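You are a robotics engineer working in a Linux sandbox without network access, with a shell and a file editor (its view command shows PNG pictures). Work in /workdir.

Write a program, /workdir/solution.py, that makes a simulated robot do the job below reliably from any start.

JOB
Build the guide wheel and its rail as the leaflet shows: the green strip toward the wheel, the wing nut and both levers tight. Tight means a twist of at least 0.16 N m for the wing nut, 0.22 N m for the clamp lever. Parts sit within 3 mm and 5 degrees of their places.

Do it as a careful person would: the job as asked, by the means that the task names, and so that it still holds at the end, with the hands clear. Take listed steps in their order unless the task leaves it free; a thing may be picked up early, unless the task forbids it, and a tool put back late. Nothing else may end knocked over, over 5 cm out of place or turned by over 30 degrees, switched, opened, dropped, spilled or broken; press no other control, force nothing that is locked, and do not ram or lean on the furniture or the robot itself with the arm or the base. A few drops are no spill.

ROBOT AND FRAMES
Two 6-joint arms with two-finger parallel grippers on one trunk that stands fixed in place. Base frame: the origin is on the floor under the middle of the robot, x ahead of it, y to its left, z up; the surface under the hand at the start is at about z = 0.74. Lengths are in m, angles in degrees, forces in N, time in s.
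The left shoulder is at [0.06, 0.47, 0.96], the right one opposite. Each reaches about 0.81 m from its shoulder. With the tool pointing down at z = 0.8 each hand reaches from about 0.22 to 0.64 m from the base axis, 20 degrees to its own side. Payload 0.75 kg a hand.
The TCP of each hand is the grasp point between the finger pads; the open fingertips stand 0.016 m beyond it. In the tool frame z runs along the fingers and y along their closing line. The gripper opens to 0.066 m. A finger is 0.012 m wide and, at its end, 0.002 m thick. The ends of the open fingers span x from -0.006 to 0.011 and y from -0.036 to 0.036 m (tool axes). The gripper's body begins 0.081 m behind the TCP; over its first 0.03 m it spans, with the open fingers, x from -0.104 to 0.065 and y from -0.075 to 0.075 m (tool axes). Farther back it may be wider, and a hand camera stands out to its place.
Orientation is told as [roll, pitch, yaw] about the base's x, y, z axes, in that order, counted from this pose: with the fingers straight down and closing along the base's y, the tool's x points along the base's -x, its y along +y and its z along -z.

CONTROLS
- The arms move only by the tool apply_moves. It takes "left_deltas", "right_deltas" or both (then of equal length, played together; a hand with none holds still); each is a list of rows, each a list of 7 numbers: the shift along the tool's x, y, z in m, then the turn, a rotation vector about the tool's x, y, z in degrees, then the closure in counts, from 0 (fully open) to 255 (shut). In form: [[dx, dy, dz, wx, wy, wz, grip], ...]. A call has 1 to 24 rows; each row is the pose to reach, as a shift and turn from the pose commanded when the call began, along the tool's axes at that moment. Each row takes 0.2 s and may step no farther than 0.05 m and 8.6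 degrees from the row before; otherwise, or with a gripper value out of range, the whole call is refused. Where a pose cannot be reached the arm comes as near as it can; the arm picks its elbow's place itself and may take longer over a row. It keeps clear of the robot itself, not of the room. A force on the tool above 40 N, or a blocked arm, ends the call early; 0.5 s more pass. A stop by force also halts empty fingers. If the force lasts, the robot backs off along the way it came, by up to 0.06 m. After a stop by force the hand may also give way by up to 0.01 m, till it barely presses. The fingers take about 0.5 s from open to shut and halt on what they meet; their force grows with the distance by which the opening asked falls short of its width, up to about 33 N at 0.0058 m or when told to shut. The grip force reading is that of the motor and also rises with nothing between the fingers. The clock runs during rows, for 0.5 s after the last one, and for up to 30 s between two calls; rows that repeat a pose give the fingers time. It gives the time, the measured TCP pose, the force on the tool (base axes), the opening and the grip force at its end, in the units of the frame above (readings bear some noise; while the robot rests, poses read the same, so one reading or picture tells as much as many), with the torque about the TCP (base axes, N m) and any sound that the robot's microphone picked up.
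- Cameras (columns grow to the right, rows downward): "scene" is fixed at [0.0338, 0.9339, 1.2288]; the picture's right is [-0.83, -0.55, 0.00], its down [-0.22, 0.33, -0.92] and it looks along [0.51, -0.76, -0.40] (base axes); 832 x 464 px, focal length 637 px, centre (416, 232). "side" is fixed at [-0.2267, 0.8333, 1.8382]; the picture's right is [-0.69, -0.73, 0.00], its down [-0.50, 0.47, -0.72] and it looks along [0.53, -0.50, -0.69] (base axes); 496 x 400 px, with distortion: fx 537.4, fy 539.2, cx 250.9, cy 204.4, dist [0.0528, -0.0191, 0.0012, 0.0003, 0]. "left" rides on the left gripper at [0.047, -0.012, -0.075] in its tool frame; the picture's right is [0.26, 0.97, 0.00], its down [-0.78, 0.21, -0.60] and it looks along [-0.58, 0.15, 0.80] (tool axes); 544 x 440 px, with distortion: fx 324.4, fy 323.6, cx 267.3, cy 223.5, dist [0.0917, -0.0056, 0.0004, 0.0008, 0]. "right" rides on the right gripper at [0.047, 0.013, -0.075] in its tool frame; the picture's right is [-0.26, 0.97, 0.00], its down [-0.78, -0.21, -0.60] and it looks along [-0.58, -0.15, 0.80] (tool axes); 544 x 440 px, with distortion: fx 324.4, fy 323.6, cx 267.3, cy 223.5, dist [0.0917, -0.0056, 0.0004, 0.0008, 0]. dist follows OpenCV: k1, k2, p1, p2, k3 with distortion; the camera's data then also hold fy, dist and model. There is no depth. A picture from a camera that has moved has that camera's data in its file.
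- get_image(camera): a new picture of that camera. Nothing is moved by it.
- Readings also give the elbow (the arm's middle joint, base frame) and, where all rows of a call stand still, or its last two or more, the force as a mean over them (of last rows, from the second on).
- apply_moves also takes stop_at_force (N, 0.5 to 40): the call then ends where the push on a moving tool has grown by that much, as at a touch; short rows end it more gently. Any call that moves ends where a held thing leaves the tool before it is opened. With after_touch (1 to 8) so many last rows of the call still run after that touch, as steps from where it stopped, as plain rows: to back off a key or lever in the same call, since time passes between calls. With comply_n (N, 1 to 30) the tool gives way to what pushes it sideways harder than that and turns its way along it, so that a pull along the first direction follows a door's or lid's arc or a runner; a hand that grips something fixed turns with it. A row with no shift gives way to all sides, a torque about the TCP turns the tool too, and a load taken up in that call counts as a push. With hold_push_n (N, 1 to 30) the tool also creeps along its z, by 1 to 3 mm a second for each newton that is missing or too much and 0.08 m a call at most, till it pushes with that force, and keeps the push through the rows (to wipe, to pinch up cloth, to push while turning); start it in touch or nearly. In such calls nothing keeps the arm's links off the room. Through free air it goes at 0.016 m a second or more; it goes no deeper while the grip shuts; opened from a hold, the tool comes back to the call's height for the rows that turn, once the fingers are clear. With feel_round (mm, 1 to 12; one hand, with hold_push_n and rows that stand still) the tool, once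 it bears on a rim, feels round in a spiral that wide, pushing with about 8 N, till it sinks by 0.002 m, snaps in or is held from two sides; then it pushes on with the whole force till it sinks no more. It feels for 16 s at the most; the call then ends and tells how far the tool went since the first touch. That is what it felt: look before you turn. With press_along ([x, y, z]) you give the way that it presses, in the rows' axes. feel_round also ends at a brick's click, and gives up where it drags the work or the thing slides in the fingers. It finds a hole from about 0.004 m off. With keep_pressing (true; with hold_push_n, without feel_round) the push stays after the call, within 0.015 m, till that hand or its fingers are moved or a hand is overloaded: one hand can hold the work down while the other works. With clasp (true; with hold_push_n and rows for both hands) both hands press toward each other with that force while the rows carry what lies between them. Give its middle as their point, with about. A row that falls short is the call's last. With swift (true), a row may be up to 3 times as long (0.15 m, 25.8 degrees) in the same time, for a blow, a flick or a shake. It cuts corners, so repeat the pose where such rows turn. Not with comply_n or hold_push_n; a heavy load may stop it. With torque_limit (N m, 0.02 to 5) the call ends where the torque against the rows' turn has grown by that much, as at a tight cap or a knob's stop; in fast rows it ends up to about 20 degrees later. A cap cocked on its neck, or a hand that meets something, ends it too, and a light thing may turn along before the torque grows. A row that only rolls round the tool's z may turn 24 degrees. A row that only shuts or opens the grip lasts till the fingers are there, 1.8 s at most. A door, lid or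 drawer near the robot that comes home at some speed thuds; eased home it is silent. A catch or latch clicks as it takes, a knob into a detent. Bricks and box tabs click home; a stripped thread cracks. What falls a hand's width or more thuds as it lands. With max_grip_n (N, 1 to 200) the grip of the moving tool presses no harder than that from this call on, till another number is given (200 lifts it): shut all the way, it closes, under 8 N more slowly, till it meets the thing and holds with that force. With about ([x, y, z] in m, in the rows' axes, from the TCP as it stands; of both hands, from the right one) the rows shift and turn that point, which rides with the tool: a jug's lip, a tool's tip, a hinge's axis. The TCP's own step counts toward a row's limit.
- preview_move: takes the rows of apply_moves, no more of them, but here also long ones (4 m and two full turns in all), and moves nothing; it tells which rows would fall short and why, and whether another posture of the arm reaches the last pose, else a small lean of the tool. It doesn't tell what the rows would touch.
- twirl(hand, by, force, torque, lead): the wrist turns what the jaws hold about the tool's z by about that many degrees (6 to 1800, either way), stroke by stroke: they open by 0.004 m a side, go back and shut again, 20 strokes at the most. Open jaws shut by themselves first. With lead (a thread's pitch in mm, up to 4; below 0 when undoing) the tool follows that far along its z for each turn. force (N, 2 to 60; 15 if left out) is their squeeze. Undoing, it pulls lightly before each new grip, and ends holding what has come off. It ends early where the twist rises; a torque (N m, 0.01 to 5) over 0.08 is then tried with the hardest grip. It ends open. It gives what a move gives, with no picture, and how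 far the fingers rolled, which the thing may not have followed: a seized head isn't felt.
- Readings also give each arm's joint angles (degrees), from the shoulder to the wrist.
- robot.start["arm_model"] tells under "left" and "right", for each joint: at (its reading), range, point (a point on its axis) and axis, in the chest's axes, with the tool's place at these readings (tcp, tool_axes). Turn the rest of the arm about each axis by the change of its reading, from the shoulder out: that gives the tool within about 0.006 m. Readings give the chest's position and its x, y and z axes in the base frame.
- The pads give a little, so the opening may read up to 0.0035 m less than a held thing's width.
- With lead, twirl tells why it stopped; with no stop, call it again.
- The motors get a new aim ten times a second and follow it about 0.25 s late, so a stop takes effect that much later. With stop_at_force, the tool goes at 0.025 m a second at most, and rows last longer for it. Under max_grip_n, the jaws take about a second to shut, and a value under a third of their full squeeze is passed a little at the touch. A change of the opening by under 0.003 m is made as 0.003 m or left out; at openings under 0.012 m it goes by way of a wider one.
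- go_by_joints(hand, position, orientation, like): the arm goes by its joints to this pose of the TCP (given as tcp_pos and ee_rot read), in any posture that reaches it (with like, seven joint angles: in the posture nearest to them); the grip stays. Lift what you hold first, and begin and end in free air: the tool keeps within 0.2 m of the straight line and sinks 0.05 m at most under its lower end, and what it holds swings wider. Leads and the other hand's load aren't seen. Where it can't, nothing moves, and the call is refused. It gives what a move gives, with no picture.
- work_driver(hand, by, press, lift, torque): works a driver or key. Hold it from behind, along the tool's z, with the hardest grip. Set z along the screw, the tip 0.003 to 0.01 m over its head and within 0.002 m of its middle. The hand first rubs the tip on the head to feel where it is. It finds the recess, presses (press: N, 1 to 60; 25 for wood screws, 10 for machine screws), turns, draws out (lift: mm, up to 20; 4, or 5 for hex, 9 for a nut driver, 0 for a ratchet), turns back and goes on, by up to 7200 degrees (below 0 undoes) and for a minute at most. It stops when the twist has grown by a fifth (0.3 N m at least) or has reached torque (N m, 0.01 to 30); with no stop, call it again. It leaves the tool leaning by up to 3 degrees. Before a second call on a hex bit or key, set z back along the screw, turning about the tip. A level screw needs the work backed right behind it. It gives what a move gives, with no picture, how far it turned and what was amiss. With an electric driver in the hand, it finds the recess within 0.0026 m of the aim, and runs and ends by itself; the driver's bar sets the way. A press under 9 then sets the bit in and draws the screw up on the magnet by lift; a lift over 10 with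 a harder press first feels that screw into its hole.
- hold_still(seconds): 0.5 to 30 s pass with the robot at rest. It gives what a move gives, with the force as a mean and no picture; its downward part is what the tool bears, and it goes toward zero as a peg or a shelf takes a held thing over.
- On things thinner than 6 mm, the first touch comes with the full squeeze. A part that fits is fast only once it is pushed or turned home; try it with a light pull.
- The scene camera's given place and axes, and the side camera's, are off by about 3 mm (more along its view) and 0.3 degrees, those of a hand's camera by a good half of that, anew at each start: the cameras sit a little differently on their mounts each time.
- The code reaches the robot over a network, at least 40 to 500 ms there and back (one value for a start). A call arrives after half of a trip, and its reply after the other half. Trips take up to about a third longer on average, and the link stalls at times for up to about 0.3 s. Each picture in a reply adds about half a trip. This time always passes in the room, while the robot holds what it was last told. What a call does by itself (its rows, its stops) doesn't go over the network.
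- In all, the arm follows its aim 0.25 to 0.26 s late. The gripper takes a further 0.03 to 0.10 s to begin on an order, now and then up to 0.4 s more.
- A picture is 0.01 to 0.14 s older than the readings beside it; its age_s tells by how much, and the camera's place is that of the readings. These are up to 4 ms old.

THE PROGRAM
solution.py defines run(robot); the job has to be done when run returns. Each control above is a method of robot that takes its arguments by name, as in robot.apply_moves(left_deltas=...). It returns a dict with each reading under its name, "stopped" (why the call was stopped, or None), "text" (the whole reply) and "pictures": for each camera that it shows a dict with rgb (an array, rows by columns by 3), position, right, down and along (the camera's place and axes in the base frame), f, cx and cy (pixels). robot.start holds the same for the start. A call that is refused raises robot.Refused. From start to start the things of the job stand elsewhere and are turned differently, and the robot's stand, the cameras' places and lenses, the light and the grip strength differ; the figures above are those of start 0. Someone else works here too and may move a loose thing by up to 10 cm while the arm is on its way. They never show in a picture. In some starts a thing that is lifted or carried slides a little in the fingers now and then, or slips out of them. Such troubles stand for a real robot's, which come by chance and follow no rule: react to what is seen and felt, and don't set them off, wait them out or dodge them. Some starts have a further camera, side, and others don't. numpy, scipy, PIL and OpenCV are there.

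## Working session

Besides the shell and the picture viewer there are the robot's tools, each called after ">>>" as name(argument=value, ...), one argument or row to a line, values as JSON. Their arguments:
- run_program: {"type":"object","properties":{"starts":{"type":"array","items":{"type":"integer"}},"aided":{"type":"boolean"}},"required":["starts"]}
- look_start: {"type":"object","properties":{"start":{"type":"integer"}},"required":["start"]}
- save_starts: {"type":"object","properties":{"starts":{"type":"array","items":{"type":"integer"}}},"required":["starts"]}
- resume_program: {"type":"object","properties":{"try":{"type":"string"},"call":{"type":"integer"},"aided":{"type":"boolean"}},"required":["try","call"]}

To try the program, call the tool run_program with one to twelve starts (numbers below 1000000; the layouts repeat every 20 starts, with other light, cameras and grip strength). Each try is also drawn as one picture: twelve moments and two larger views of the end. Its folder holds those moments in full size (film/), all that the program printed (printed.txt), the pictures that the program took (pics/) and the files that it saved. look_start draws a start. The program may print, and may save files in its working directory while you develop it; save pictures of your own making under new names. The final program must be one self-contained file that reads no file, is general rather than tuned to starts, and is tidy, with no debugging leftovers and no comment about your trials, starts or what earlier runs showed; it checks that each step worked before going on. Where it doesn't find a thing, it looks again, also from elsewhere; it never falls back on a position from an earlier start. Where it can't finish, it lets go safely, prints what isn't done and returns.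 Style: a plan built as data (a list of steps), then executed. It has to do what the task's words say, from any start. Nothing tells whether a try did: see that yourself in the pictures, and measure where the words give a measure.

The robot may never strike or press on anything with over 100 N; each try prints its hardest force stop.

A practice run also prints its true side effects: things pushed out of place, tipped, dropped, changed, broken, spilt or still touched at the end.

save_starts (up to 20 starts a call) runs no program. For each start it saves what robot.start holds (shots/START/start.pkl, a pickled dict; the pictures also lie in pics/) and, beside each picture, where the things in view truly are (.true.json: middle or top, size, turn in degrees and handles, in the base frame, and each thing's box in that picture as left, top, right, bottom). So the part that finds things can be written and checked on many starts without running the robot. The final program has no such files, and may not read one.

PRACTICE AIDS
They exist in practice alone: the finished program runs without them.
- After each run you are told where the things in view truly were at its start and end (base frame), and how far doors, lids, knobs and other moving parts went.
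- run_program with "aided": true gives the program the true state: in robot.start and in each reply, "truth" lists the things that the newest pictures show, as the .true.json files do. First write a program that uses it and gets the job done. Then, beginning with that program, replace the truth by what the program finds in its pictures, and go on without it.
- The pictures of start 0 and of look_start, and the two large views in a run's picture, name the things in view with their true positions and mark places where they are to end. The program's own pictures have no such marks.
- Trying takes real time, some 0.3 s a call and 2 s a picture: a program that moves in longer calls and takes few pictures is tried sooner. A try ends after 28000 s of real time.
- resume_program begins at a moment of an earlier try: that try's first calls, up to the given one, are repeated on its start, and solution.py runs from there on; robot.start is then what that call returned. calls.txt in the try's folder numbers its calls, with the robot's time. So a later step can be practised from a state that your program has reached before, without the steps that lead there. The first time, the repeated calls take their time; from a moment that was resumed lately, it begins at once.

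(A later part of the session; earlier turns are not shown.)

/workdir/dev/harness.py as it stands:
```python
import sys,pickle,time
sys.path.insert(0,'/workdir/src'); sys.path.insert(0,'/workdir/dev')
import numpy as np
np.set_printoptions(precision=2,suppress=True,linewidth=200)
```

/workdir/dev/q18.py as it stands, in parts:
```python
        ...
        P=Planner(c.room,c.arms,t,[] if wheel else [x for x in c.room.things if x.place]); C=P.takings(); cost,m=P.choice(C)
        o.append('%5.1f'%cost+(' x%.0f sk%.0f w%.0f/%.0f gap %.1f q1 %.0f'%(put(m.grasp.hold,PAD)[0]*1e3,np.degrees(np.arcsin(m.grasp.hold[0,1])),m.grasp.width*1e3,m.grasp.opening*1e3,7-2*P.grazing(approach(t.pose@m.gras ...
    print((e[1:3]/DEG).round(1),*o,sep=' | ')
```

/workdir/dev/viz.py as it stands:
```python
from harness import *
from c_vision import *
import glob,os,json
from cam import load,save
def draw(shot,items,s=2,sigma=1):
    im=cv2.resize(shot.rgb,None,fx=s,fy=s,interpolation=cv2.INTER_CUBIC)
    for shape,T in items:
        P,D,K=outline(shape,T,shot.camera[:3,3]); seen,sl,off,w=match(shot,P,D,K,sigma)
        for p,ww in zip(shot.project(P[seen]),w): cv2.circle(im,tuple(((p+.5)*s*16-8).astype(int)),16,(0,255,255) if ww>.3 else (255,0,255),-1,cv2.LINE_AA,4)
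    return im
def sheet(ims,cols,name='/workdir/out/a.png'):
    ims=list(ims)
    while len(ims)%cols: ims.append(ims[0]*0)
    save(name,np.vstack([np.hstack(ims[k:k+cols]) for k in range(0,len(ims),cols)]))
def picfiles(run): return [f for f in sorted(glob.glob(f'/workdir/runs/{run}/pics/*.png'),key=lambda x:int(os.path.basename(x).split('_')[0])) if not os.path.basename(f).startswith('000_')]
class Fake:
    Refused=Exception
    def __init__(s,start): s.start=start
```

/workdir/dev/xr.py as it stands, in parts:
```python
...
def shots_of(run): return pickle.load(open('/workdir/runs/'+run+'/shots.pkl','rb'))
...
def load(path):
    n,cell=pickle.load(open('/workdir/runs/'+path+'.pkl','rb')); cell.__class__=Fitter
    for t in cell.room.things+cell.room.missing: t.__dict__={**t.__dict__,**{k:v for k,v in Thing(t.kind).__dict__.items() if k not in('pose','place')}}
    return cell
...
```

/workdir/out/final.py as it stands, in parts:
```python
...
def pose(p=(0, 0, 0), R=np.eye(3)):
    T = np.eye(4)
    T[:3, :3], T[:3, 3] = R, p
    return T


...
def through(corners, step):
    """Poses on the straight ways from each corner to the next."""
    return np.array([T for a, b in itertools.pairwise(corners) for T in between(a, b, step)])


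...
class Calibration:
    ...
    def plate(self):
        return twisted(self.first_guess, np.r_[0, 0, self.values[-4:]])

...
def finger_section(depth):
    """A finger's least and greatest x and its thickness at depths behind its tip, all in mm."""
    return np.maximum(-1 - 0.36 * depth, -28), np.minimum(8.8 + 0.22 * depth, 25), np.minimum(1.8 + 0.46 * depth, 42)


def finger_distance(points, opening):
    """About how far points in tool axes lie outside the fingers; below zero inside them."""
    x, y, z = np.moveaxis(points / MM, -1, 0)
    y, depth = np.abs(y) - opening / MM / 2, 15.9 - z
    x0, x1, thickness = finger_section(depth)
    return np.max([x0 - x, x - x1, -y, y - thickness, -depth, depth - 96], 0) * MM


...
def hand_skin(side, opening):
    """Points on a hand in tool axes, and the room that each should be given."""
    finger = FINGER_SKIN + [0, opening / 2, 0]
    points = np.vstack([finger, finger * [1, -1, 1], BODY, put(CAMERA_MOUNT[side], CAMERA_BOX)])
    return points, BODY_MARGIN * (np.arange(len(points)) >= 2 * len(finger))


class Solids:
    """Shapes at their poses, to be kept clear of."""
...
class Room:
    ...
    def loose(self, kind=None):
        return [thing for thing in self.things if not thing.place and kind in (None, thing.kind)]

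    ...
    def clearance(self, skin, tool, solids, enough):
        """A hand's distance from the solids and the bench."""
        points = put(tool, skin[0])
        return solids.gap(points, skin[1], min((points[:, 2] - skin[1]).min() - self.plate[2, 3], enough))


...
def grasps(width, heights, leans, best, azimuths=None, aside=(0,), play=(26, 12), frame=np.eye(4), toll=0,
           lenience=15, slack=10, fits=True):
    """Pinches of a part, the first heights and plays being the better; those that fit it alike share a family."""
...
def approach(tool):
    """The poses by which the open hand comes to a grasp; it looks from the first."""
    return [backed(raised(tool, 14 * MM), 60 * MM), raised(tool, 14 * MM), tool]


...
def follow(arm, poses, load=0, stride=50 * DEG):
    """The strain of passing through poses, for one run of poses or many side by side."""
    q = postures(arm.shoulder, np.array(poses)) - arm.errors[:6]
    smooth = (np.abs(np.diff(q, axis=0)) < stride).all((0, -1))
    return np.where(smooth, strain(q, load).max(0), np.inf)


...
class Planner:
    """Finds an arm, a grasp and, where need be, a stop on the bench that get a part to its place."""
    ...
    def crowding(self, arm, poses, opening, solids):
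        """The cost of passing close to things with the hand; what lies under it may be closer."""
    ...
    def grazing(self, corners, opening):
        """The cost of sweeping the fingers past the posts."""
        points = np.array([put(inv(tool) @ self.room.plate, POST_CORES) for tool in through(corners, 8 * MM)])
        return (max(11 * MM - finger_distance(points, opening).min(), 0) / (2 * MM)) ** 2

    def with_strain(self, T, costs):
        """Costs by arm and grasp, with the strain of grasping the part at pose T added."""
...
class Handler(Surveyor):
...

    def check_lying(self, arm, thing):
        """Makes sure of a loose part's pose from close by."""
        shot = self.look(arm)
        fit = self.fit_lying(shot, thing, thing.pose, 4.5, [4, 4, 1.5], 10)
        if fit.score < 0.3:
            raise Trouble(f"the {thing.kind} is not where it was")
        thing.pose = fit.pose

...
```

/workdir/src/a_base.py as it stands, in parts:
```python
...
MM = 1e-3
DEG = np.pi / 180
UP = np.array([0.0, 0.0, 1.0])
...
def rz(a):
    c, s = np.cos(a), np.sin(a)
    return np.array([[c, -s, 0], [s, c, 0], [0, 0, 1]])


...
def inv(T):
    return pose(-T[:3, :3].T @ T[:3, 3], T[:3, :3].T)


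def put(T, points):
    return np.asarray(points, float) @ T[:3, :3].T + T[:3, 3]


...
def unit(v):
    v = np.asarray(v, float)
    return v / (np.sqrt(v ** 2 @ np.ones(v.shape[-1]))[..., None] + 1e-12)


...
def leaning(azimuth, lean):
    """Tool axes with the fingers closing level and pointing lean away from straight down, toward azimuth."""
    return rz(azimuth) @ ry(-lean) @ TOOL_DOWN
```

View /workdir/out/a.png

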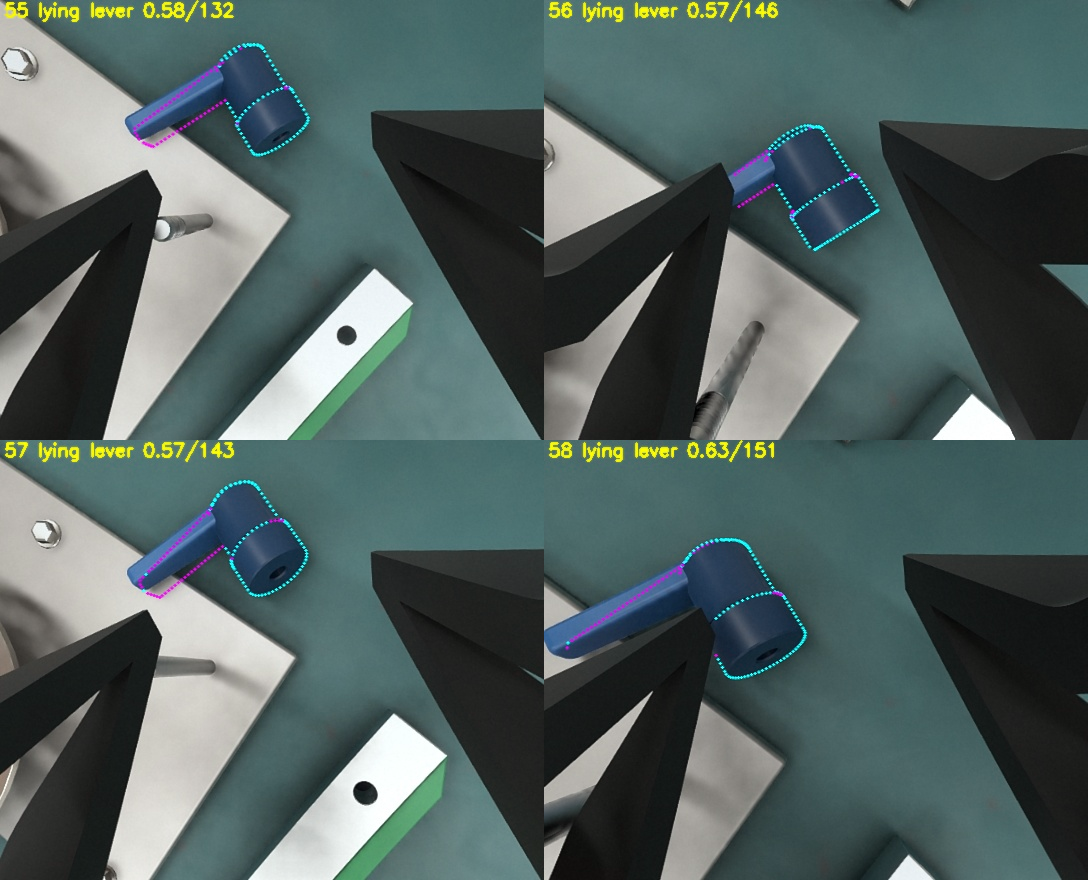

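```bash
cd /workdir && ls -d runs/*_start* | awk -F'start' '{if ($2%20==15) print $0}'; sed -n 1,200p dev/xr.py
```

```text
runs/036_start15
runs/042_start15
runs/043_start15
runs/045_start35
runs/058_start315
"dev wrapper round the real classes"
from harness import *
import importlib,glob,os,json
TOP=sorted(os.path.basename(f)[:-3] for f in glob.glob('/workdir/src/?_*.py'))[-1]
M=importlib.import_module(TOP); globals().update({k:v for k,v in vars(M).items() if not k.startswith('__')})
from viz import draw,sheet,save
from xp import Counting,truth,layout,viewpoint,VIEWS
from xq import tguess
PICS=[]; LOG=[]; JOINTS=[0]
def log(*a): LOG.append(' '.join(map(str,a)))
def rep(arm,tag,goal=None):
    r=arm.rig.robot.last; h=arm.side; T=arm.tool; goal=arm.tool_at(arm.aim) if goal is None else goal
    log('%-10s'%tag,h[0],'n%d t%.0f'%(arm.rig.robot.n,r['clock']),'tcp',(T[:3,3]*1e3).round(1),'err',(twist_to(goal,T)[3:]*1e3).round(1),(twist_to(goal,T)[:3]/DEG).round(1),'F',r[h+'_force'],'T',r[h+'_torque'],'w',r[h+'_grip_width'],'STOP '+r['stopped'][:90] if r['stopped'] else '',*sounds(r))
_call=Rig.call
def call(self,control,**k):
    who=sys._getframe(1); names=[]
    while who and len(names)<12: names.append(who.f_code.co_name); who=who.f_back
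    tag=next((n for n in names if n not in('play','slide','send','creep','go','bring','order','call','move','leg','climb','glide')),'')
    r=_call(self,control,**k)
    if control=='go_by_joints':
        a=self.arms[k['hand']]; log('go',tag,a.side[0],'n%d'%self.robot.n,(a.q/DEG).round(),np.round(k['position'],3),'|F| %.0f'%np.linalg.norm(a.force),'STOP '+r['stopped'][:90] if r['stopped'] else '',*sounds(r))
    elif control=='apply_moves' and 'feel_round' not in k:
        for a in self.arms.values():
            if a.side+'_deltas' in k:
                rep(a,tag)
                if a.thing: LOG[-1]+=' part %s'%((a.tool@a.held)[:3,3]*1e3-[0,0,740]).round(1)
    elif control!='get_image' and sounds(r): log('SOUND',control,*sounds(r))
    return r
Rig.call=call
def sounds(r): return ['SOUND '+l[:100] for l in r['text'].split('\n') if 'sound' in l or 'heard' in l]
def note_fit(self,who,shot,thing,guess,fit,fits=()):
    tw=twist_to(guess,fit.pose); im=draw(shot,[(thing.shape,fit.pose)],1)
    cv2.putText(im,'%d %s %s %.2f/%d'%(len(PICS),who,thing.kind,fit.score,fit.count),(4,16),0,.6,(255,255,0),2); PICS.append(im)
    log('   see',len(PICS)-1,'s%d'%(len(SHOTS)-1),who,thing.kind,'%.2f/%d'%(fit.score,fit.count),(tw[:3]/DEG).round(1),(tw[3:]*1e3).round(1),'sd',(np.sqrt(np.diag(fit.covariance))[3:]*1e3).round(2),'at',(fit.pose[:3,3]*1e3).round(1),'yaw %.0f'%(yaw_of(fit.pose)/DEG),
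        *(['#%d of'%fits.index(fit),np.round([f.support for f in fits]).astype(int)] if len(fits)>1 and fit is not fits[0] else []))
Cell.note_fit=note_fit
_fit=Surveyor.fit
def fit_(self,shot,thing,guess,*a,**k):
    f=_fit(self,shot,thing,guess,*a,**k); who=sys._getframe(1).f_code.co_name
    if who.startswith('check_') and who not in('check_hold','check_post'): note_fit(self,who[6:],shot,thing,guess,f)
    return f
Surveyor.fit=fit_
Cell.note_find=lambda self,thing,m,s,T: log('   find',thing.kind,'%.2f*%.2f'%(m,s),(T[:3,3]*1e3).round(),'yaw %.0f tilt %.0f'%(yaw_of(T)/DEG,tilt_of(T)/DEG))
def note_glance(self,shots,strange):
    log('   glance s%d'%(len(SHOTS)-1),len(shots),'%.2f'%cv2.blur(strange,(5,5)).max())
Cell.note_glance=note_glance
Cell.note_plan=lambda self,p,c,m: log('PLAN',p.kind,p.post,'%.1f'%c,m and (m.arm.side,m.grasp.family,round(m.grasp.width*1e3),m.goal is not None and (m.goal[:3,3]*1e3).round()))
def note_trouble(self,step,t):
    import traceback
    log('TROUBLE n%d'%self.rig.robot.n,step.title,t,'<',*['%s:%d'%(f.name,f.lineno) for f in traceback.extract_tb(t.__traceback__)[::-1][:5]])
Cell.note_trouble=note_trouble
def dump(cols=5):
    open('log.txt','w').write('\n'.join(LOG)+'\n')
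    pickle.dump(PICS,open('pics.pkl','wb'))
def checkpoint(cell,name):
    rig=cell.rig; r=rig.robot; rig.call('hold_still',seconds=.5); rig.robot=None
    pickle.dump((r.n,cell),open(name+'.pkl','wb')); rig.robot=r; log('checkpoint',name,r.n)
def restore(robot,path,cls=None):
    n,cell=pickle.load(open('/workdir/runs/'+path+'.pkl','rb')); cell.rig.robot=Counting(robot,n)
    cell.__class__=Fitter; cell.__dict__.setdefault('bound_for',None)
    for t in cell.room.things+cell.room.missing: t.shape=SHAPES[t.kind]; t.skin=Thing(t.kind).skin
    return cell
def cheat(cell):
    for k,ts in truth(layout()).items():
        for t in ts:
            if k in SHAPES: cell.room.things.append(Thing(k,tguess(cell.calibration,t)))
SHOTS=[]
_look=Cell.look
def look(self,arm):
    sh=_look(self,arm); who=[sys._getframe(i).f_code.co_name for i in (1,2,3,4)]
    SHOTS.append(dict(n=self.rig.robot.n,who=who,side=arm.side,q=arm.q.copy(),opening=arm.opening,camera=sh.camera,tool=arm.tool,lens=(sh.focal,sh.centre,sh.lens),png=cv2.imencode('.png',sh.rgb)[1],
        thing=arm.thing and arm.thing.kind,work=self.in_work and self.in_work.kind,leaflet=self.room.leaflet,held=None if arm.held is None else arm.held.copy(),plate=self.room.plate.copy(),things=[(t.kind,t.pose.copy(),bool(t.place)) for t in self.room.things]))
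    return sh
Cell.look=look
def unshot(d):
    f,c,l=d['lens']; sh=Shot(dict(rgb=cv2.imdecode(d['png'],1),f=f[0],fy=f[1],cx=c[0],cy=c[1],dist=l),d['camera']); sh.hide_fingers(d['tool'],d['opening']); sh.d=d; return sh
def shots_of(run): return pickle.load(open('/workdir/runs/'+run+'/shots.pkl','rb'))
_dump=dump
def dump():
    open('log.txt','w').write('\n'.join(LOG)+'\n'); pickle.dump([cv2.imencode('.jpg',p)[1] for p in PICS],open('pics.pkl','wb')); pickle.dump(SHOTS,open('shots.pkl','wb'))

_feel=Arm.feel_round
def feel(self):
    b=self.tool@self.held; _call=self.rig.call; out=[]
    def call(c,**k):
        r=_call(c,**k)
        if 'feel_round' in k: out.append((r['stopped'],((self.tool@self.held)[:3,3]-b[:3,3])*1e3))
        return r
    self.rig.call=call
    try: _feel(self)
    finally: del self.rig.call
    log('FEEL',self.side,out[0][1].round(1),(out[0][0] or '')[30:90],'then',((self.tool@self.held)[:3,3]-b[:3,3])*1e3)
Arm.feel_round=feel

def note(self,arm,lever,crank,angle,outward,twist):
    LOG.pop(); az=bearing(arm,lever.pose[:3,3]); tip=put(arm.tool,fingertip(crank))
    log('crank n%d aim %4.0f at %4.0f r %.0f/%.0f lean %.0f d %.0f z %.1f twist %.2f'%(arm.rig.robot.n,wrap(angle-az)/DEG,wrap(np.arctan2(outward[1],outward[0])-az)/DEG,np.linalg.norm(outward)*1e3,crank.radius*1e3,crank.lean/DEG,crank.depth*1e3,(tip[2]-lever.pose[2,3]-HANDLE_HEIGHT)*1e3,twist),arm.force)
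Fitter.note=note
_cp=Calibration.check_plate
def cp(self,arm,shot,others=()):
    f=_cp(self,arm,shot,others); log('   plate',arm.side,'%.2f/%d'%(f.score,f.count),(self.plate[:3,3]*1e3).round(1),'%.2f'%(yaw_of(self.plate)/DEG)); return f
Calibration.check_plate=cp

class Enough(Exception): pass
def job(robot,resume=None,last=99,troubles=99,lenient=False):
    "whole plan with a checkpoint after each step; resume='RUN/sNN' goes on after that step"
    import traceback
    count=[0]
    def nt(self,step,t):
        note_trouble(self,step,t); count[0]+=1
        if count[0]>=troubles: raise Enough()
    Cell.note_trouble=nt
    if lenient:
        def soft(name,val):
            f=getattr(Fitter,name)
            def g(self,*a):
                try: return f(self,*a)
                except Trouble as t: log('LENIENT',t); return val(*a)
            setattr(Fitter,name,g)
        soft('check_post',lambda arm,thing,place,heights: heights[0]); soft('check_rail',lambda *a: None)
    try:
        cell=restore(robot,resume) if resume else Fitter(Counting(robot)); t0=time.time()
        for i,step in enumerate(PLAN):
            if resume and i<=int(resume[-2:]) or i>last: continue
            log('STEP',i,step.title,'cpu %.0f'%time.process_time())
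            if not cell.attempt(step): cell.attempt(PLAN[-1]); print('NOT DONE from',i,step.title); break
            checkpoint(cell,'s%02d'%i)
        else: print('done')
    except Enough: print('enough at step',i)
    except Exception: print(traceback.format_exc()[-900:]); log(traceback.format_exc())
    finally: dump()
def load(path):
    n,cell=pickle.load(open('/workdir/runs/'+path+'.pkl','rb')); cell.__class__=Fitter
    for t in cell.room.things+cell.room.missing: t.__dict__={**t.__dict__,**{k:v for k,v in Thing(t.kind).__dict__.items() if k not in('pose','place')}}
    return cell
def restore(robot,path):
    cell=load(path); cell.rig.robot=Counting(robot,pickle.load(open('/workdir/runs/'+path+'.pkl','rb'))[0]); return cell
```

```bash
cd /workdir/dev && cat > t315.py <<'EOF'
from xr import *
np.set_printoptions(suppress=True,precision=1,linewidth=160)
S=shots_of('058_start315'); cell=load('058_start315/s10')
for i in range(100,len(S)):
    d=S[i]
    if d['n']>960: break
    if 'check_lying' not in d['who']: continue
    T=d['tool']; pl=d['plate']
    tip=put(inv(T)@pl,POSTS['right']); cores=put(inv(T)@pl,POST_CORES)
    sk=hand_skin('right',d['opening'])
    sol=Solids([(FIXTURES,pl)])
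    print(i,d['n'],d['who'][:2],'tcp',T[:3,3]*1e3,'open %.0f'%(d['opening']*1e3),'stud tip in tool',tip*1e3,'fd %.1f'%(finger_distance(cores,d['opening']).min()*1e3),'gap %.1f'%(cell.room.clearance(sk,T,sol,0.03)*1e3),'sec',np.array(finger_section(15.9-tip[2]*1e3)))
for t in cell.room.things: print(t.kind,t.pose[:3,3]*1e3,bool(t.place))
EOF
python3 t315.py; for r in 036_start15 042_start15 043_start15 045_start35; do echo $r; grep -c TROUBLE ../runs/$r/log.txt; grep -n "find lever" ../runs/$r/log.txt | head -3; done; grep -n "find lever" ../runs/058_start315/log.txt | head
```

```text
103 796 ['check_lying', 'come_to'] tcp [610.8 -95.8 834.6] open 66 stud tip in tool [ -7.6 -33.    5.5] fd 4.5 gap 1.4 sec [-4.8 11.1  6.6]
104 800 ['check_lying', 'come_to'] tcp [642.  -65.  803.5] open 47 stud tip in tool [-26.6 -30.3 -45.9] fd 5.1 gap 3.8 sec [-23.2  22.4  30.2]
110 847 ['check_lying', 'come_to'] tcp [ 615.2 -108.3  822.7] open 66 stud tip in tool [ -1.3 -43.2   2.7] fd 3.0 gap -0.4 sec [-5.7 11.7  7.9]
111 856 ['check_lying', 'come_to'] tcp [651.1 -94.2 788.3] open 60 stud tip in tool [  5.  -53.6 -53.4] fd -9.0 gap -1.5 sec [-25.9  24.   33.7]
122 940 ['check_lying', 'come_to'] tcp [ 615.4 -107.9  823.2] open 66 stud tip in tool [ -1.6 -43.    2.8] fd 3.0 gap -0.6 sec [-5.7 11.7  7.8]
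123 944 ['check_lying', 'come_to'] tcp [650.8 -91.8 778.8] open 59 stud tip in tool [ -2.  -58.6 -53.8] fd -4.3 gap -1.8 sec [-26.1  24.1  33.9]
tyre [481.   38.  781.7] True
disc [480.3  38.1 778.1] True
rail [ 466.5 -157.4  740.2] False
hub [480.3  38.1 797.3] True
lever [ 511.  -396.5  757.8] False
lever [640.8 -84.5 758.3] False
nut [480.3  38.1 856.9] True
bush [480.3  38.1 764.2] True
sleeve [ 451.8 -421.4  740.3] False
sleeve [370.   49.3 740.2] False
bearing [480.3  38.1 828.7] True
spacer [480.3  38.1 843.9] True
036_start15
0
042_start15
5
97:   find lever 0.78*0.72 [ 512. -396.  758.] yaw 70
98:   find lever 0.62*0.68 [641. -83. 757.] yaw 155
654:   find lever 0.67*0.60 [654. -84. 758.] yaw 162
043_start15
045_start35
3
149:   find lever 0.79*0.74 [ 512. -396.  757.] yaw 70
150:   find lever 0.63*0.65 [642. -83. 757.] yaw 155
766:   find lever 0.69*0.57 [651. -89. 758.] yaw 159
147:   find lever 0.75*0.75 [ 511. -396.  758.] yaw 69 tilt 95
148:   find lever 0.56*0.27 [ 551. -409.  758.] yaw -109 tilt 91
149:   find lever 0.56*0.56 [641. -84. 758.] yaw 159 tilt 95
150:   find lever 0.56*0.56 [641. -84. 758.] yaw 159 tilt 95
151:   find lever 0.49*0.23 [660. -49. 758.] yaw -31 tilt 92
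152:   find lever 0.43*0.14 [669. -71. 758.] yaw -79 tilt 95
153:   find lever 0.49*0.30 [652. -46. 758.] yaw 171 tilt 95
154:   find lever 0.49*0.40 [642. -85. 758.] yaw -19 tilt 95
155:   find lever 0.45*0.09 [633. -75. 758.] yaw -92 tilt 95
156:   find lever 0.52*0.14 [614. -32. 740.] yaw -22 tilt 2grep: ../runs/043_start15/log.txt: No such file or directory
grep: ../runs/043_start15/log.txt: No such file or directory
```

```bash
cd /workdir/dev && cat > t315b.py <<'EOF'
from xr import *
np.set_printoptions(suppress=True,precision=1,linewidth=160)
for cp in ('s02','s10'):
    cell=load('058_start315/'+cp); room=cell.room
    th=max(room.loose('lever'),key=lambda t:t.pose[0,3])
    P=Planner(room,cell.arms,th); T=th.pose
    st=P.with_strain(T,np.tile(P.tolls,(2,1)))
    print(cp,np.isfinite(st).sum(1))
    solids=Solids([(th.shape,T),*P.others]); out=[]
    for i in zip(*np.nonzero(np.isfinite(st))):
        arm,g=P.arms[i[0]],P.grasps[i[1]]; poses=approach(T@g.hold)[::-1]
        c=P.crowding(arm,poses,g.opening,solids)
        if c<np.inf:
            pts=np.array([put(inv(tool)@room.plate,POST_CORES) for tool in through(poses,8*MM)])
            fd=finger_distance(pts,g.opening).min()
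            z=poses[0][:3,2]
            out.append((st[i]+c+P.grazing(poses,g.opening),st[i]-g.cost,g.cost,c,fd*1e3,g.width*1e3,g.opening*1e3,np.degrees(np.arccos(-z[2])),np.degrees(np.arctan2(z[1],z[0])),*(poses[0][:3,3]*1e3),i[0],i[1]))
    out=np.array(sorted(out)); print(len(out)); print('total strain toll crowd fd width open lean az tcp')
    print(out[:14]); print('fd>8'); print(out[out[:,4]>8][:14])
EOF
python3 t315b.py; cat ../src/e_parts.py; dev/st 058_start315 11 150 80 2>/dev/null
```

```text
s02 [  2 270]
10
total strain toll crowd fd width open lean az tcp
[[ 165.1    3.3    7.2   23.9  -11.9   31.5   46.5   33.6   36.   638.   -77.3  767.5    1.  2945. ]
 [ 173.1    3.6    6.5   27.3  -12.3   31.5   46.5   33.6   36.   638.2  -77.6  764.5    1.  1865. ]
 [ 176.     1.3    9.2   26.2  -12.6   31.5   40.5   51.7   52.6  643.2  -72.8  767.     1.  1375. ]
 [ 188.3    0.7    9.4   23.5  -13.9   31.5   42.5   43.3   39.8  640.2  -74.1  770.4    1.  2850. ]
 [ 192.3    0.7    8.7   21.   -14.4   31.5   42.5   43.3   39.8  640.5  -74.4  767.5    1.  1770. ]
 [ 192.8    3.3    8.4   28.2  -13.7   31.5   42.5   33.6   36.   638.   -77.3  767.5    1.  2957. ]
 [ 204.1    1.6    6.4   24.3  -15.2   31.5   40.5   41.9   50.   641.9  -75.8  763.7    1.   258. ]
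 [ 210.3    1.4    7.4   25.7  -15.5   31.5   40.5   41.9   50.   641.6  -75.3  767.7    1.  1338. ]
 [ 210.9    3.5   11.2   26.9  -15.    31.5   42.5   53.1   42.4  642.2  -71.9  769.9    1.  2887. ]
 [ 217.8    3.5   10.5   28.9  -15.5   31.5   42.5   53.1   42.4  642.5  -72.3  766.9    1.  1807. ]]
fd>8
[]
s10 [  2 270]
10
total strain toll crowd fd width open lean az tcp
[[ 165.1    3.3    7.2   23.9  -11.9   31.5   46.5   33.6   36.   638.   -77.3  767.5    1.  2945. ]
 [ 173.1    3.6    6.5   27.3  -12.3   31.5   46.5   33.6   36.   638.2  -77.6  764.5    1.  1865. ]
 [ 176.     1.3    9.2   26.2  -12.6   31.5   40.5   51.7   52.6  643.2  -72.8  767.     1.  1375. ]
 [ 188.3    0.7    9.4   23.5  -13.9   31.5   42.5   43.3   39.8  640.2  -74.1  770.4    1.  2850. ]
 [ 192.3    0.7    8.7   21.   -14.4   31.5   42.5   43.3   39.8  640.5  -74.4  767.5    1.  1770. ]
 [ 192.8    3.3    8.4   28.2  -13.7   31.5   42.5   33.6   36.   638.   -77.3  767.5    1.  2957. ]
 [ 204.1    1.6    6.4   24.3  -15.2   31.5   40.5   41.9   50.   641.9  -75.8  763.7    1.   258. ]
 [ 210.3    1.4    7.4   25.7  -15.5   31.5   40.5   41.9   50.   641.6  -75.3  767.7    1.  1338. ]
 [ 210.9    3.5   11.2   26.9  -15.    31.5   42.5   53.1   42.4  642.2  -71.9  769.9    1.  2887. ]
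 [ 217.8    3.5   10.5   28.9  -15.5   31.5   42.5   53.1   42.4  642.5  -72.3  766.9    1.  1807. ]]
fd>8
[]
from d_calibration import *  # DEV


# ---------------------------------------------------------------- the parts

FACE, SILHOUETTE = "rim crease bore", "rim foot sides"
SEAM = {"foot": ANY}
WING = [[10, 4.4], [23.6, 10.4], [23.6, 22.8], [21.1, 24.8], [4, 16.9]]
HOLE = 0.115

# Each frame stands in the middle of the part's underside, as it is fitted.
SHAPES = {
    "bush": [Prism(circle(15.85), 0, 14.2, {"crease bore": RED, "rim": (0.6, 0, -0.6), "foot sides": (0, 0, -1)}, 6.45, 1)],
    "disc": [Prism(circle(79.8), 0, 3.5, {"rim crease": ANY}, 6.3, 0.5),
             Prism(circle(33.8), 3.5, 6, {"rim": ANY}, 6.3),
             Prism(circle(16), 6, 50, {"rim crease sides": ANY, "bore": RED}, 6.3, 1, 0)],
    "tyre": [Prism(circle(53.8), 3, 32.7, {SILHOUETTE: (0.7, 0, -0.7), "crease": ANY}, 39),
             Prism(circle(50.8), 0, 35.7, {"rim crease foot": ANY}, 38), Prism(circle(42), 0, 35.7, {"bore": ANY}, 36, 2, 55)],
    "hub": [Prism(circle(35.2), 0, 20, {"foot sides": RED}, 16.4, 1),
            Prism(circle(44.2), 20, 24, {"rim crease": RED}, 16.4, 0.7),
            Prism(circle(25.9), 24, 37.2, {FACE: RED}, 16.4, 0.7)],
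    "bearing": [Prism(circle(15.7), 0, 15.9, {FACE: RED}, 6.4, 0.8),
                Prism(circle(13.4), 16.1, 16.2, {FACE: (-1, 0, 0)}, 8.9)],
    "spacer": [Prism(circle(11.9), 0, 11.9, {"crease bore": (1.5, 0, 0), SILHOUETTE: (0, -0.6, -0.6)}, 6.3, 0.7)],
    "nut": [Prism(circle(12), 0, 15.4, {SILHOUETTE: SCARLET, "crease bore": RED}, 4.1, 0.7),
            *[Prism(WING, -3, 3, {SILHOUETTE: SCARLET}, 0, 1, at=pose(R=rz(a) @ rx(np.pi / 2))) for a in (0, np.pi)]],
    "sleeve": [Prism(circle(16.35), 0, 42, {"bore": RED, "rim crease foot sides": ANY}, 4.6, 0.8)],
    "rail": [Prism(rectangle(-149.8, 149.8, -13.2, 12.8), 0, 15.8, {"rim crease": RED}, 0, 0.7),
             Prism([[-149.8, 12.8], [149.8, 12.8], [134.3, 21.8], [-134.3, 21.8]], 0, 15.4, {SILHOUETTE: (0, 0.8, -1)}),
             *[Prism(circle(5.6), 15.7, 15.8, {"bore": RED}, 4.6, at=pose([x, 0, 0])) for x in (HOLE, -HOLE)]],
    "lever": [Prism(circle(15.8), 0, 17, {SILHOUETTE: BLUE}, 4.2, 1.15), Prism(circle(15.85), 15.45, 15.55, SEAM),
              Prism(circle(14), 17, 39.9, {SILHOUETTE: BLUE}), Prism(circle(14.05), 39.9, 40, SEAM),
              Prism(circle(11), 39.9, 42.9, {SILHOUETTE: BLUE}),
              Prism([[6, -8.8], [61, -5.6], [61, 5.6], [6, 8.8]], 34.1, 42.9, {SILHOUETTE: BLUE}, 0, 1.5)],
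}
REVERSIBLE = ("bush", "bearing", "spacer", "sleeve")
UPRIGHT, ON_SIDE, UPSIDE_DOWN = np.eye(3), rx(90 * DEG), rx(180 * DEG)
# The ways in which the parts can lie, the usual one first.
RESTS = {kind: [UPRIGHT, ON_SIDE] if kind in REVERSIBLE else [UPRIGHT] for kind in SHAPES}
RESTS["nut"] += [UPSIDE_DOWN, *(ON_SIDE @ rz(roll * DEG) for roll in (0, 22, -22))]
RESTS["lever"] = [rx(95 * DEG) @ rz(-7 * DEG), rx(-95 * DEG) @ rz(7 * DEG), UPRIGHT, UPSIDE_DOWN]
```

```bash
cd /workdir/dev && sed -n 1,204p ../src/a_base.py | grep -n -A22 "^def postures\|^def leaning\|^REACH\|^JOINT_LOW" | head -90; cat > t315c.py <<'EOF'
from xr import *
np.set_printoptions(suppress=True,precision=1,linewidth=160)
cell=load('058_start315/s10'); room=cell.room
th=max(room.loose('lever'),key=lambda t:t.pose[0,3]); T=th.pose; arm=cell.arms['right']
P=Planner(room,cell.arms,th); print(T)
own=Solids([(th.shape,T)]); fix=Solids(P.others)
out=[]
for h in (4,8,12,16,22):
  for az in range(30,111,5):
    for lean in range(25,71,5):
      for flip in (0,1):
        R=leaning(az*DEG,lean*DEG); z=R[:,2]
        y0=unit(np.cross(T[:3,2],z)); y0*=np.sign(y0@R[:,1])
        for mix in (0,.5,1):
          y=unit(mix*y0+(1-mix)*R[:,1]); Rr=np.c_[np.cross(y,z),y,z]@rz(flip*np.pi)
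          skew=np.degrees(np.arcsin(y@T[:3,2]))
          if abs(skew)>22: continue
          for up in (0,4,7):
            c=put(T,[0,0,h*MM])+UP*up*MM; tool=pose(c-Rr@PAD,Rr)
            s=follow(arm,approach(tool))
            if s==np.inf: continue
            op=(31.5+9+abs(skew)/5)*MM
            poses=approach(tool)[::-1]
            pts=np.array([put(inv(t)@room.plate,POST_CORES) for t in through(poses,8*MM)])
            fd=finger_distance(pts,op).min()
            if fd<2*MM: continue
            sk=hand_skin('right',op); pp=put(tool,sk[0])
            out.append((fd*1e3,s,h,az,lean,flip,skew,np.degrees(np.arcsin(y[2])),up,(pp[:,2].min()-room.plate[2,3])*1e3,fix.gap(pp,sk[1])*1e3,own.gap(pp,sk[1])*1e3))
out=np.array(sorted(out,reverse=True)); print(len(out)); print('fd strain h az lean flip skew tilt up bench others own'); print(out[:40])
EOF
python3 t315c.py
```

```text
148:REACH = 0.602
149:JOINT_LOW = np.array([-172, -101, -80, -172, 4, -172]) * DEG
150-JOINT_HIGH = np.array([172, 69.8, 85, 172, 123, 172]) * DEG
151-JAW = 0.066
152-CAMERA_MOUNT = {"left": pose([0.04715, -0.01246, -0.0753], rot([-0.5447, -0.4193, 1.2642])),
153-                "right": pose([0.04715, 0.01246, -0.0753], rot([-0.4488, -0.5830, 1.7603]))}
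154-
155-
156-def chain(shoulder, q):
157-    """Tool pose, joint axes and points on them."""
158-    R1 = rz(q[0])
159-    R2 = R1 @ ry(q[1])
160-    R3 = R2 @ ry(q[2])
161-    R5 = R3 @ rx(q[3]) @ ry(q[4])
162-    elbow = shoulder + R2 @ UPPER_ARM
163-    wrist = elbow + FOREARM * R3[:, 0]
164-    axes = np.array([UP, R1[:, 1], R1[:, 1], R3[:, 0], R5[:, 1], R5[:, 0]])
165-    points = np.array([shoulder, shoulder, elbow, wrist, wrist, wrist])
166-    return pose(wrist + HAND * R5[:, 0], R5 @ rx(q[5]) @ FLANGE), axes, points
167-
168-
169-def jacobian(axes, points, at):
170-    return np.vstack([axes.T, np.cross(axes, at - points).T])
171-
--
173:def postures(shoulder, T, reach=REACH):
174-    """Joint angles, elbow up and wrist bent forward, for one tool pose or many; not a number if out of reach."""
175-    x, y, z = np.moveaxis(T[..., :3, 3] - HAND * T[..., :3, 2] - shoulder, -1, 0)
176-    out, upper = np.hypot(x, y), np.linalg.norm(UPPER_ARM)
177-    span = np.hypot(out, z)
178-    span = np.where((span > 0.12) & (span < reach), span, np.nan)
179-    rise = np.arctan2(z, out) + np.arccos((upper ** 2 + span ** 2 - FOREARM ** 2) / (2 * upper * span))
180-    q0, q1 = np.arctan2(y, x), np.pi / 2 - rise - np.arctan2(UPPER_ARM[0], UPPER_ARM[2])
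181-    dip = np.arctan2(upper * np.sin(rise) - z, out - upper * np.cos(rise))
182-    along = np.stack([np.cos(q0) * np.cos(dip), np.sin(q0) * np.cos(dip), -np.sin(dip)], -1)
183-    across = np.stack([-np.sin(q0), np.cos(q0), 0 * q0], -1)
184-    M = np.stack([along, across, np.cross(along, across)], -2) @ T[..., :3, :3] @ FLANGE.T
185-    q3, q4 = np.arctan2(M[..., 1, 0], -M[..., 2, 0]), np.arccos(np.clip(M[..., 0, 0], -1, 1))
186-    return np.stack([q0, q1, dip - q1, q3, q4, np.arctan2(M[..., 0, 1], M[..., 0, 2])], -1)
187-
188-
189-def weight_arms(axes, points, T):
190-    """Lever arms that the weights of upper arm, forearm and hand have about each joint."""
191-    down = np.cross(axes, UP)
192-    return np.c_[(down @ (points[2] - points[1])) * [1, 1, 0, 0, 0, 0],
193-                 (down @ (points[3] - points[2])) * [1, 1, 1, 0, 0, 0],
194-                 down @ (T[:3, 3] - points[3])]
195-
--
202:def leaning(azimuth, lean):
203-    """Tool axes with the fingers closing level and pointing lean away from straight down, toward azimuth."""
204-    return rz(azimuth) @ ry(-lean) @ TOOL_DOWN
[[-0.9 -0.1  0.4  0.6]
 [ 0.4  0.1  0.9 -0.1]
 [-0.1  1.  -0.1  0.8]
 [ 0.   0.   0.   1. ]]
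460
fd strain h az lean flip skew tilt up bench others own
[[ 13.2   4.6   4.   70.   60.    0.   -0.    3.7   7.   13.2  -5.9   4. ]
 [ 12.    4.5   4.   70.   60.    0.   -0.9   1.8   7.   13.4  -6.2   4.2]
 [ 11.7   4.7   4.   65.   70.    1.    3.2   0.    7.  -50.  -10.6   4.3]
 [ 11.6   4.5   4.   70.   60.    0.   -1.8   0.    7.   13.1  -5.9   4.4]
 [ 11.4   4.2   4.   70.   55.    1.   -0.    2.9   7.  -14.5  -2.4   4.1]
 [ 11.4   4.2   4.   70.   55.    0.   -0.    2.9   7.   13.    3.8   4.1]
 [ 11.1   4.8   4.   65.   70.    0.    3.2   0.    4.   -9.2 -11.8   4.3]
 [ 11.    4.4   4.   65.   70.    0.    3.2   0.    7.   -6.2 -11.6   4.3]
 [ 10.8   4.2   4.   70.   55.    1.   -0.9   1.5   7.  -14.   -2.5   4.3]
 [ 10.7   4.7   4.   65.   70.    1.   -0.  -11.4   7.  -52.3  -8.3   3.1]
 [ 10.6   4.7   4.   65.   70.    1.    1.6  -5.7   7.  -51.8  -9.1   3.7]
 [ 10.5   4.2   4.   70.   55.    1.   -1.8   0.    7.  -13.4  -3.1   4.4]
 [ 10.5   3.3   4.   65.   65.    1.    3.2   0.    7.  -38.2  -9.2   4.3]
 [ 10.5   4.2   4.   70.   55.    0.   -0.9   1.5   7.   13.6   3.5   4.3]
 [ 10.1   3.6   4.   65.   65.    1.    3.2   0.    4.  -41.2  -7.9   4.3]
 [ 10.1   4.2   4.   65.   65.    1.    3.2   0.    0.  -45.2 -10.5   4.1]
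 [  9.9   3.7   4.   65.   65.    1.    1.6  -4.2   4.  -42.7  -8.1   4.1]
 [  9.9   4.2   4.   65.   65.    1.    1.6  -4.2   0.  -46.7 -11.7   4.3]
 [  9.8   4.4   4.   65.   70.    0.    1.6  -5.7   7.   -6.7 -11.6   3.7]
 [  9.8   4.8   4.   65.   70.    0.    1.6  -5.7   4.   -9.7 -11.9   4. ]
 [  9.6   3.3   4.   65.   65.    1.    1.6  -4.2   7.  -39.7  -8.1   3.9]
 [  9.6   4.8   4.   65.   70.    0.   -0.  -11.4   4.   -9.4 -11.4   3.7]
 [  9.5   3.7   4.   65.   65.    1.   -0.   -8.3   4.  -43.4  -9.3   3.9]
 [  9.5   4.2   4.   65.   65.    1.   -0.   -8.3   0.  -47.4  -9.8   4.5]
 [  9.5   3.3   4.   65.   65.    1.   -0.   -8.3   7.  -40.4  -6.6   3.4]
 [  9.5   4.2   4.   70.   55.    0.   -1.8   0.    7.   14.1   3.3   4.4]
 [  9.3   3.1   4.   65.   65.    0.    3.2   0.    7.    3.3 -11.8   4.3]
 [  9.3   4.    4.   65.   65.    0.    3.2   0.    0.   -3.7 -11.5   4.1]
 [  9.3   3.5   4.   65.   65.    0.    3.2   0.    4.    0.3 -11.7   4.3]
 [  9.3   4.4   4.   65.   70.    0.   -0.  -11.4   7.   -6.4 -11.1   3.1]
 [  8.9   3.2   4.   65.   60.    1.    3.2   0.    0.  -33.   -8.    4.1]
 [  8.9   2.8   4.   65.   60.    1.    3.2   0.    4.  -29.   -7.1   4.3]
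 [  8.9   5.    8.   65.   70.    0.    3.2   0.    7.   -6.6 -11.8   4.3]
 [  8.8   3.5   4.   65.   65.    0.    1.6  -4.2   4.   -0.  -11.9   4.1]
 [  8.8   4.    4.   65.   65.    0.    1.6  -4.2   0.   -4.  -11.1   4.3]
 [  8.7   3.4   4.   60.   70.    1.    0.  -27.1   4.  -50.3 -11.3   2.6]
 [  8.7   3.9   4.   60.   70.    1.    0.  -27.1   0.  -54.3 -10.5   4.5]
 [  8.7   2.4   4.   65.   60.    1.    3.2   0.    7.  -26.   -7.5   4.4]
 [  8.7   3.1   4.   60.   70.    1.    0.  -27.1   7.  -47.3  -9.5   1.3]
 [  8.6   3.1   4.   65.   65.    0.   -0.   -8.3   7.    3.  -10.6   3.4]]
```

```bash
cd /workdir/dev && cat >> t315c.py <<'EOF'
print('ok ones'); ok=out[(out[:,9]>1)&(out[:,10]>0)]; print(ok[:45])
EOF
python3 t315c.py | sed -n '/ok ones/,$p'; grep -n "STEP 11" ../runs/036_start15/log.txt ../runs/045_start35/log.txt; ./st 058_start315 11 85 110 'TROUBLE|come_to|settle|see|find'
```

```text
ok ones
[[ 11.4   4.2   4.   70.   55.    0.   -0.    2.9   7.   13.    3.8   4.1]
 [ 10.5   4.2   4.   70.   55.    0.   -0.9   1.5   7.   13.6   3.5   4.3]
 [  9.5   4.2   4.   70.   55.    0.   -1.8   0.    7.   14.1   3.3   4.4]
 [  5.9   2.    4.   65.   55.    0.    3.2   0.    7.   14.1   1.9   4.4]
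 [  5.8   2.    4.   65.   55.    0.    1.6  -2.6   7.   13.1   1.9   4.1]
 [  5.4   2.    4.   65.   55.    0.   -0.   -5.2   7.   12.2   2.5   3.8]
 [  5.4   2.3   4.   65.   55.    0.    1.6  -2.6   4.   10.1   0.    4.2]
 [  5.1   2.3   4.   65.   55.    0.    3.2   0.    4.   11.1   0.3   4.3]
 [  4.9   2.2   4.   65.   50.    0.    3.2   0.    7.   13.8   0.9   4.4]
 [  4.2   2.9   4.   65.   45.    1.    0.   -3.5   7.   11.4   0.5   4. ]
 [  4.1   2.6   8.   65.   55.    0.    3.2   0.    7.   13.8   0.9   4.4]
 [  4.1   2.8   4.   65.   45.    1.    3.2   0.    7.   12.5   0.2   4.4]
 [  4.1   3.1   4.   65.   45.    0.    3.2   0.    7.   13.5   1.5   4.4]
 [  4.    2.5   4.   65.   50.    0.    3.2   0.    4.   10.8   0.    4.2]
 [  3.9   2.2   4.   65.   50.    0.    1.6  -2.1   7.   12.9   0.2   4.2]
 [  3.9   3.2   4.   65.   45.    1.    0.   -3.5   4.    8.4   0.5   4.2]
 [  3.9   3.6   4.   65.   45.    1.    0.   -3.5   0.    4.4   0.5   4.5]
 [  3.8   3.2   4.   65.   45.    1.    1.6  -1.7   4.    8.9   0.6   4.2]
 [  3.4   3.6   4.   65.   45.    1.    1.6  -1.7   0.    4.9   0.6   4.3]
 [  3.4   2.9   4.   65.   45.    1.    1.6  -1.7   7.   11.9   0.6   4.2]
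 [  3.4   3.1   4.   65.   45.    0.    1.6  -1.7   7.   12.8   1.2   4.2]
 [  3.2   2.9   8.   65.   50.    0.    3.2   0.    7.   13.4   0.5   4.4]
 [  3.1   3.6   4.   65.   45.    1.    3.2   0.    0.    5.5   0.2   4.2]
 [  3.1   3.2   4.   65.   45.    1.    3.2   0.    4.    9.5   0.2   4.2]
 [  3.1   1.1   4.   60.   55.    0.   -0.  -13.1   7.    9.3   0.1   2.9]
 [  2.9   2.9   4.   65.   50.    0.    1.6  -2.1   0.    5.9   0.2   4.4]
 [  2.9   2.5   4.   65.   50.    0.    1.6  -2.1   4.    9.9   0.2   4.2]
 [  2.9   2.9   4.   65.   50.    0.    3.2   0.    0.    6.8   0.    4.3]
 [  2.5   1.2   4.   60.   55.    0.   -0.  -13.1   4.    6.3   0.1   3.6]]
../runs/045_start35/log.txt:718:STEP 11 make way for the rail cpu 154
 find lever 0.63*0.58 [642. -84. 758.] yaw 159 tilt 95
 find lever 0.53*0.13 [657. -44. 758.] yaw -27 tilt 95
 find lever 0.44*0.12 [668. -72. 758.] yaw -78 tilt 95
 find lever 0.55*0.27 [651. -46. 758.] yaw 171 tilt 95
 find lever 0.53*0.22 [644. -84. 758.] yaw -7 tilt 95
 find lever 0.44*0.06 [629. -75. 758.] yaw -92 tilt 95
 find lever 0.62*0.14 [648. -50. 740.] yaw 162 tilt 0
 find lever 0.54*0.14 [642. -77. 740.] yaw 50 tilt 0
 find lever 0.45*0.07 [624. -37. 750.] yaw 170 tilt 0
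 find lever 0.62*0.17 [659. -52. 783.] yaw 153 tilt 174
 find lever 0.54*0.18 [644. -72. 783.] yaw 52 tilt 180
 find lever 0.45*0.10 [624. -37. 793.] yaw 167 tilt 176
TROUBLE n906 make way for the rail FORCE < leg:136 cli
 find lever 0.63*0.65 [641. -84. 758.] yaw 156 tilt 95
 find lever 0.52*0.18 [660. -49. 758.] yaw -30 tilt 93
 find lever 0.44*0.11 [668. -72. 758.] yaw -77 tilt 95
 see 59 s122 lying lever 0.77/150 [0.6 0.6 0.3] [0.3 0.5 0.4] at [641.8 -83.6 758.1] yaw 156
come_to r n942 t1345 tcp [650.5 -92. 779.1] err [10.2 -14.4 0.9] [-0.3 -0.6 -0.7] F [-18.5, -12.0, 4.3] w594 
 see 60 s123 lying lever 0.68/175 [-0.4 -0.2 -0.1] [0.3 0.2 0.1] at [642. -83.4 758.2] yaw 156
come_to r n945 t1348 tcp [652.3 -92.1 776.4] err [11.8 -14.8 5.2] [0.4 -0.2 -2.] F [-13.0, -13.8, 7.8] w593 
settle r n946 t1350 tcp [654.6 -91.5 771.] err [14. -14.1 6.8] [0.8 -1.2 -2.7] F [-2.8, -7.8, 7.3] w592 
settle r n947 t1350 tcp [653.8 -91.9 767.8] err [13.2 -14.5 3.6] [0.9 -1. -3.1] F [-4.0, -8.0, 7.7] w589 
settle r n948 t1352 tcp [653.3 -92.5 764.8] err [12.7 -15.1 0.6] [1. -0.9 -3.6] F [11.8, -0.8, 4.4] w588 
settle r n949 t1352 tcp [652.9 -93.4 763.1] err [12.4 -16. -1.1] [0.9 -0.7 -3.9] F [10.4, -2.0, 5.5] w589 
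settle r n950 t1354 tcp [650.6 -95.5 756.6] err [10. -18.1 -7.6] [0.9 -0.2 -4.7] F [20.2, 1.9, 0.4] w586 
settle r n951 t1354 tcp [649.5 -96.7 756.] err [9. -19.4 -8.2] [0.6 -0.2 -5.] F [27.9, 6.3, -4.2] w586 
TROUBLE n952 make way for the rail the fingers do not get round the lever < come_to:79 take:103 shift:140 lay_aside:154 clear_way:170
 find lever 0.68*0.68 [661. -91. 758.] yaw 170 tilt 95
 find lever 0.56*0.28 [663. -50. 758.] yaw -7 tilt 89
 find lever 0.46*0.11 [681. -76. 758.] yaw -77 tilt 95
```

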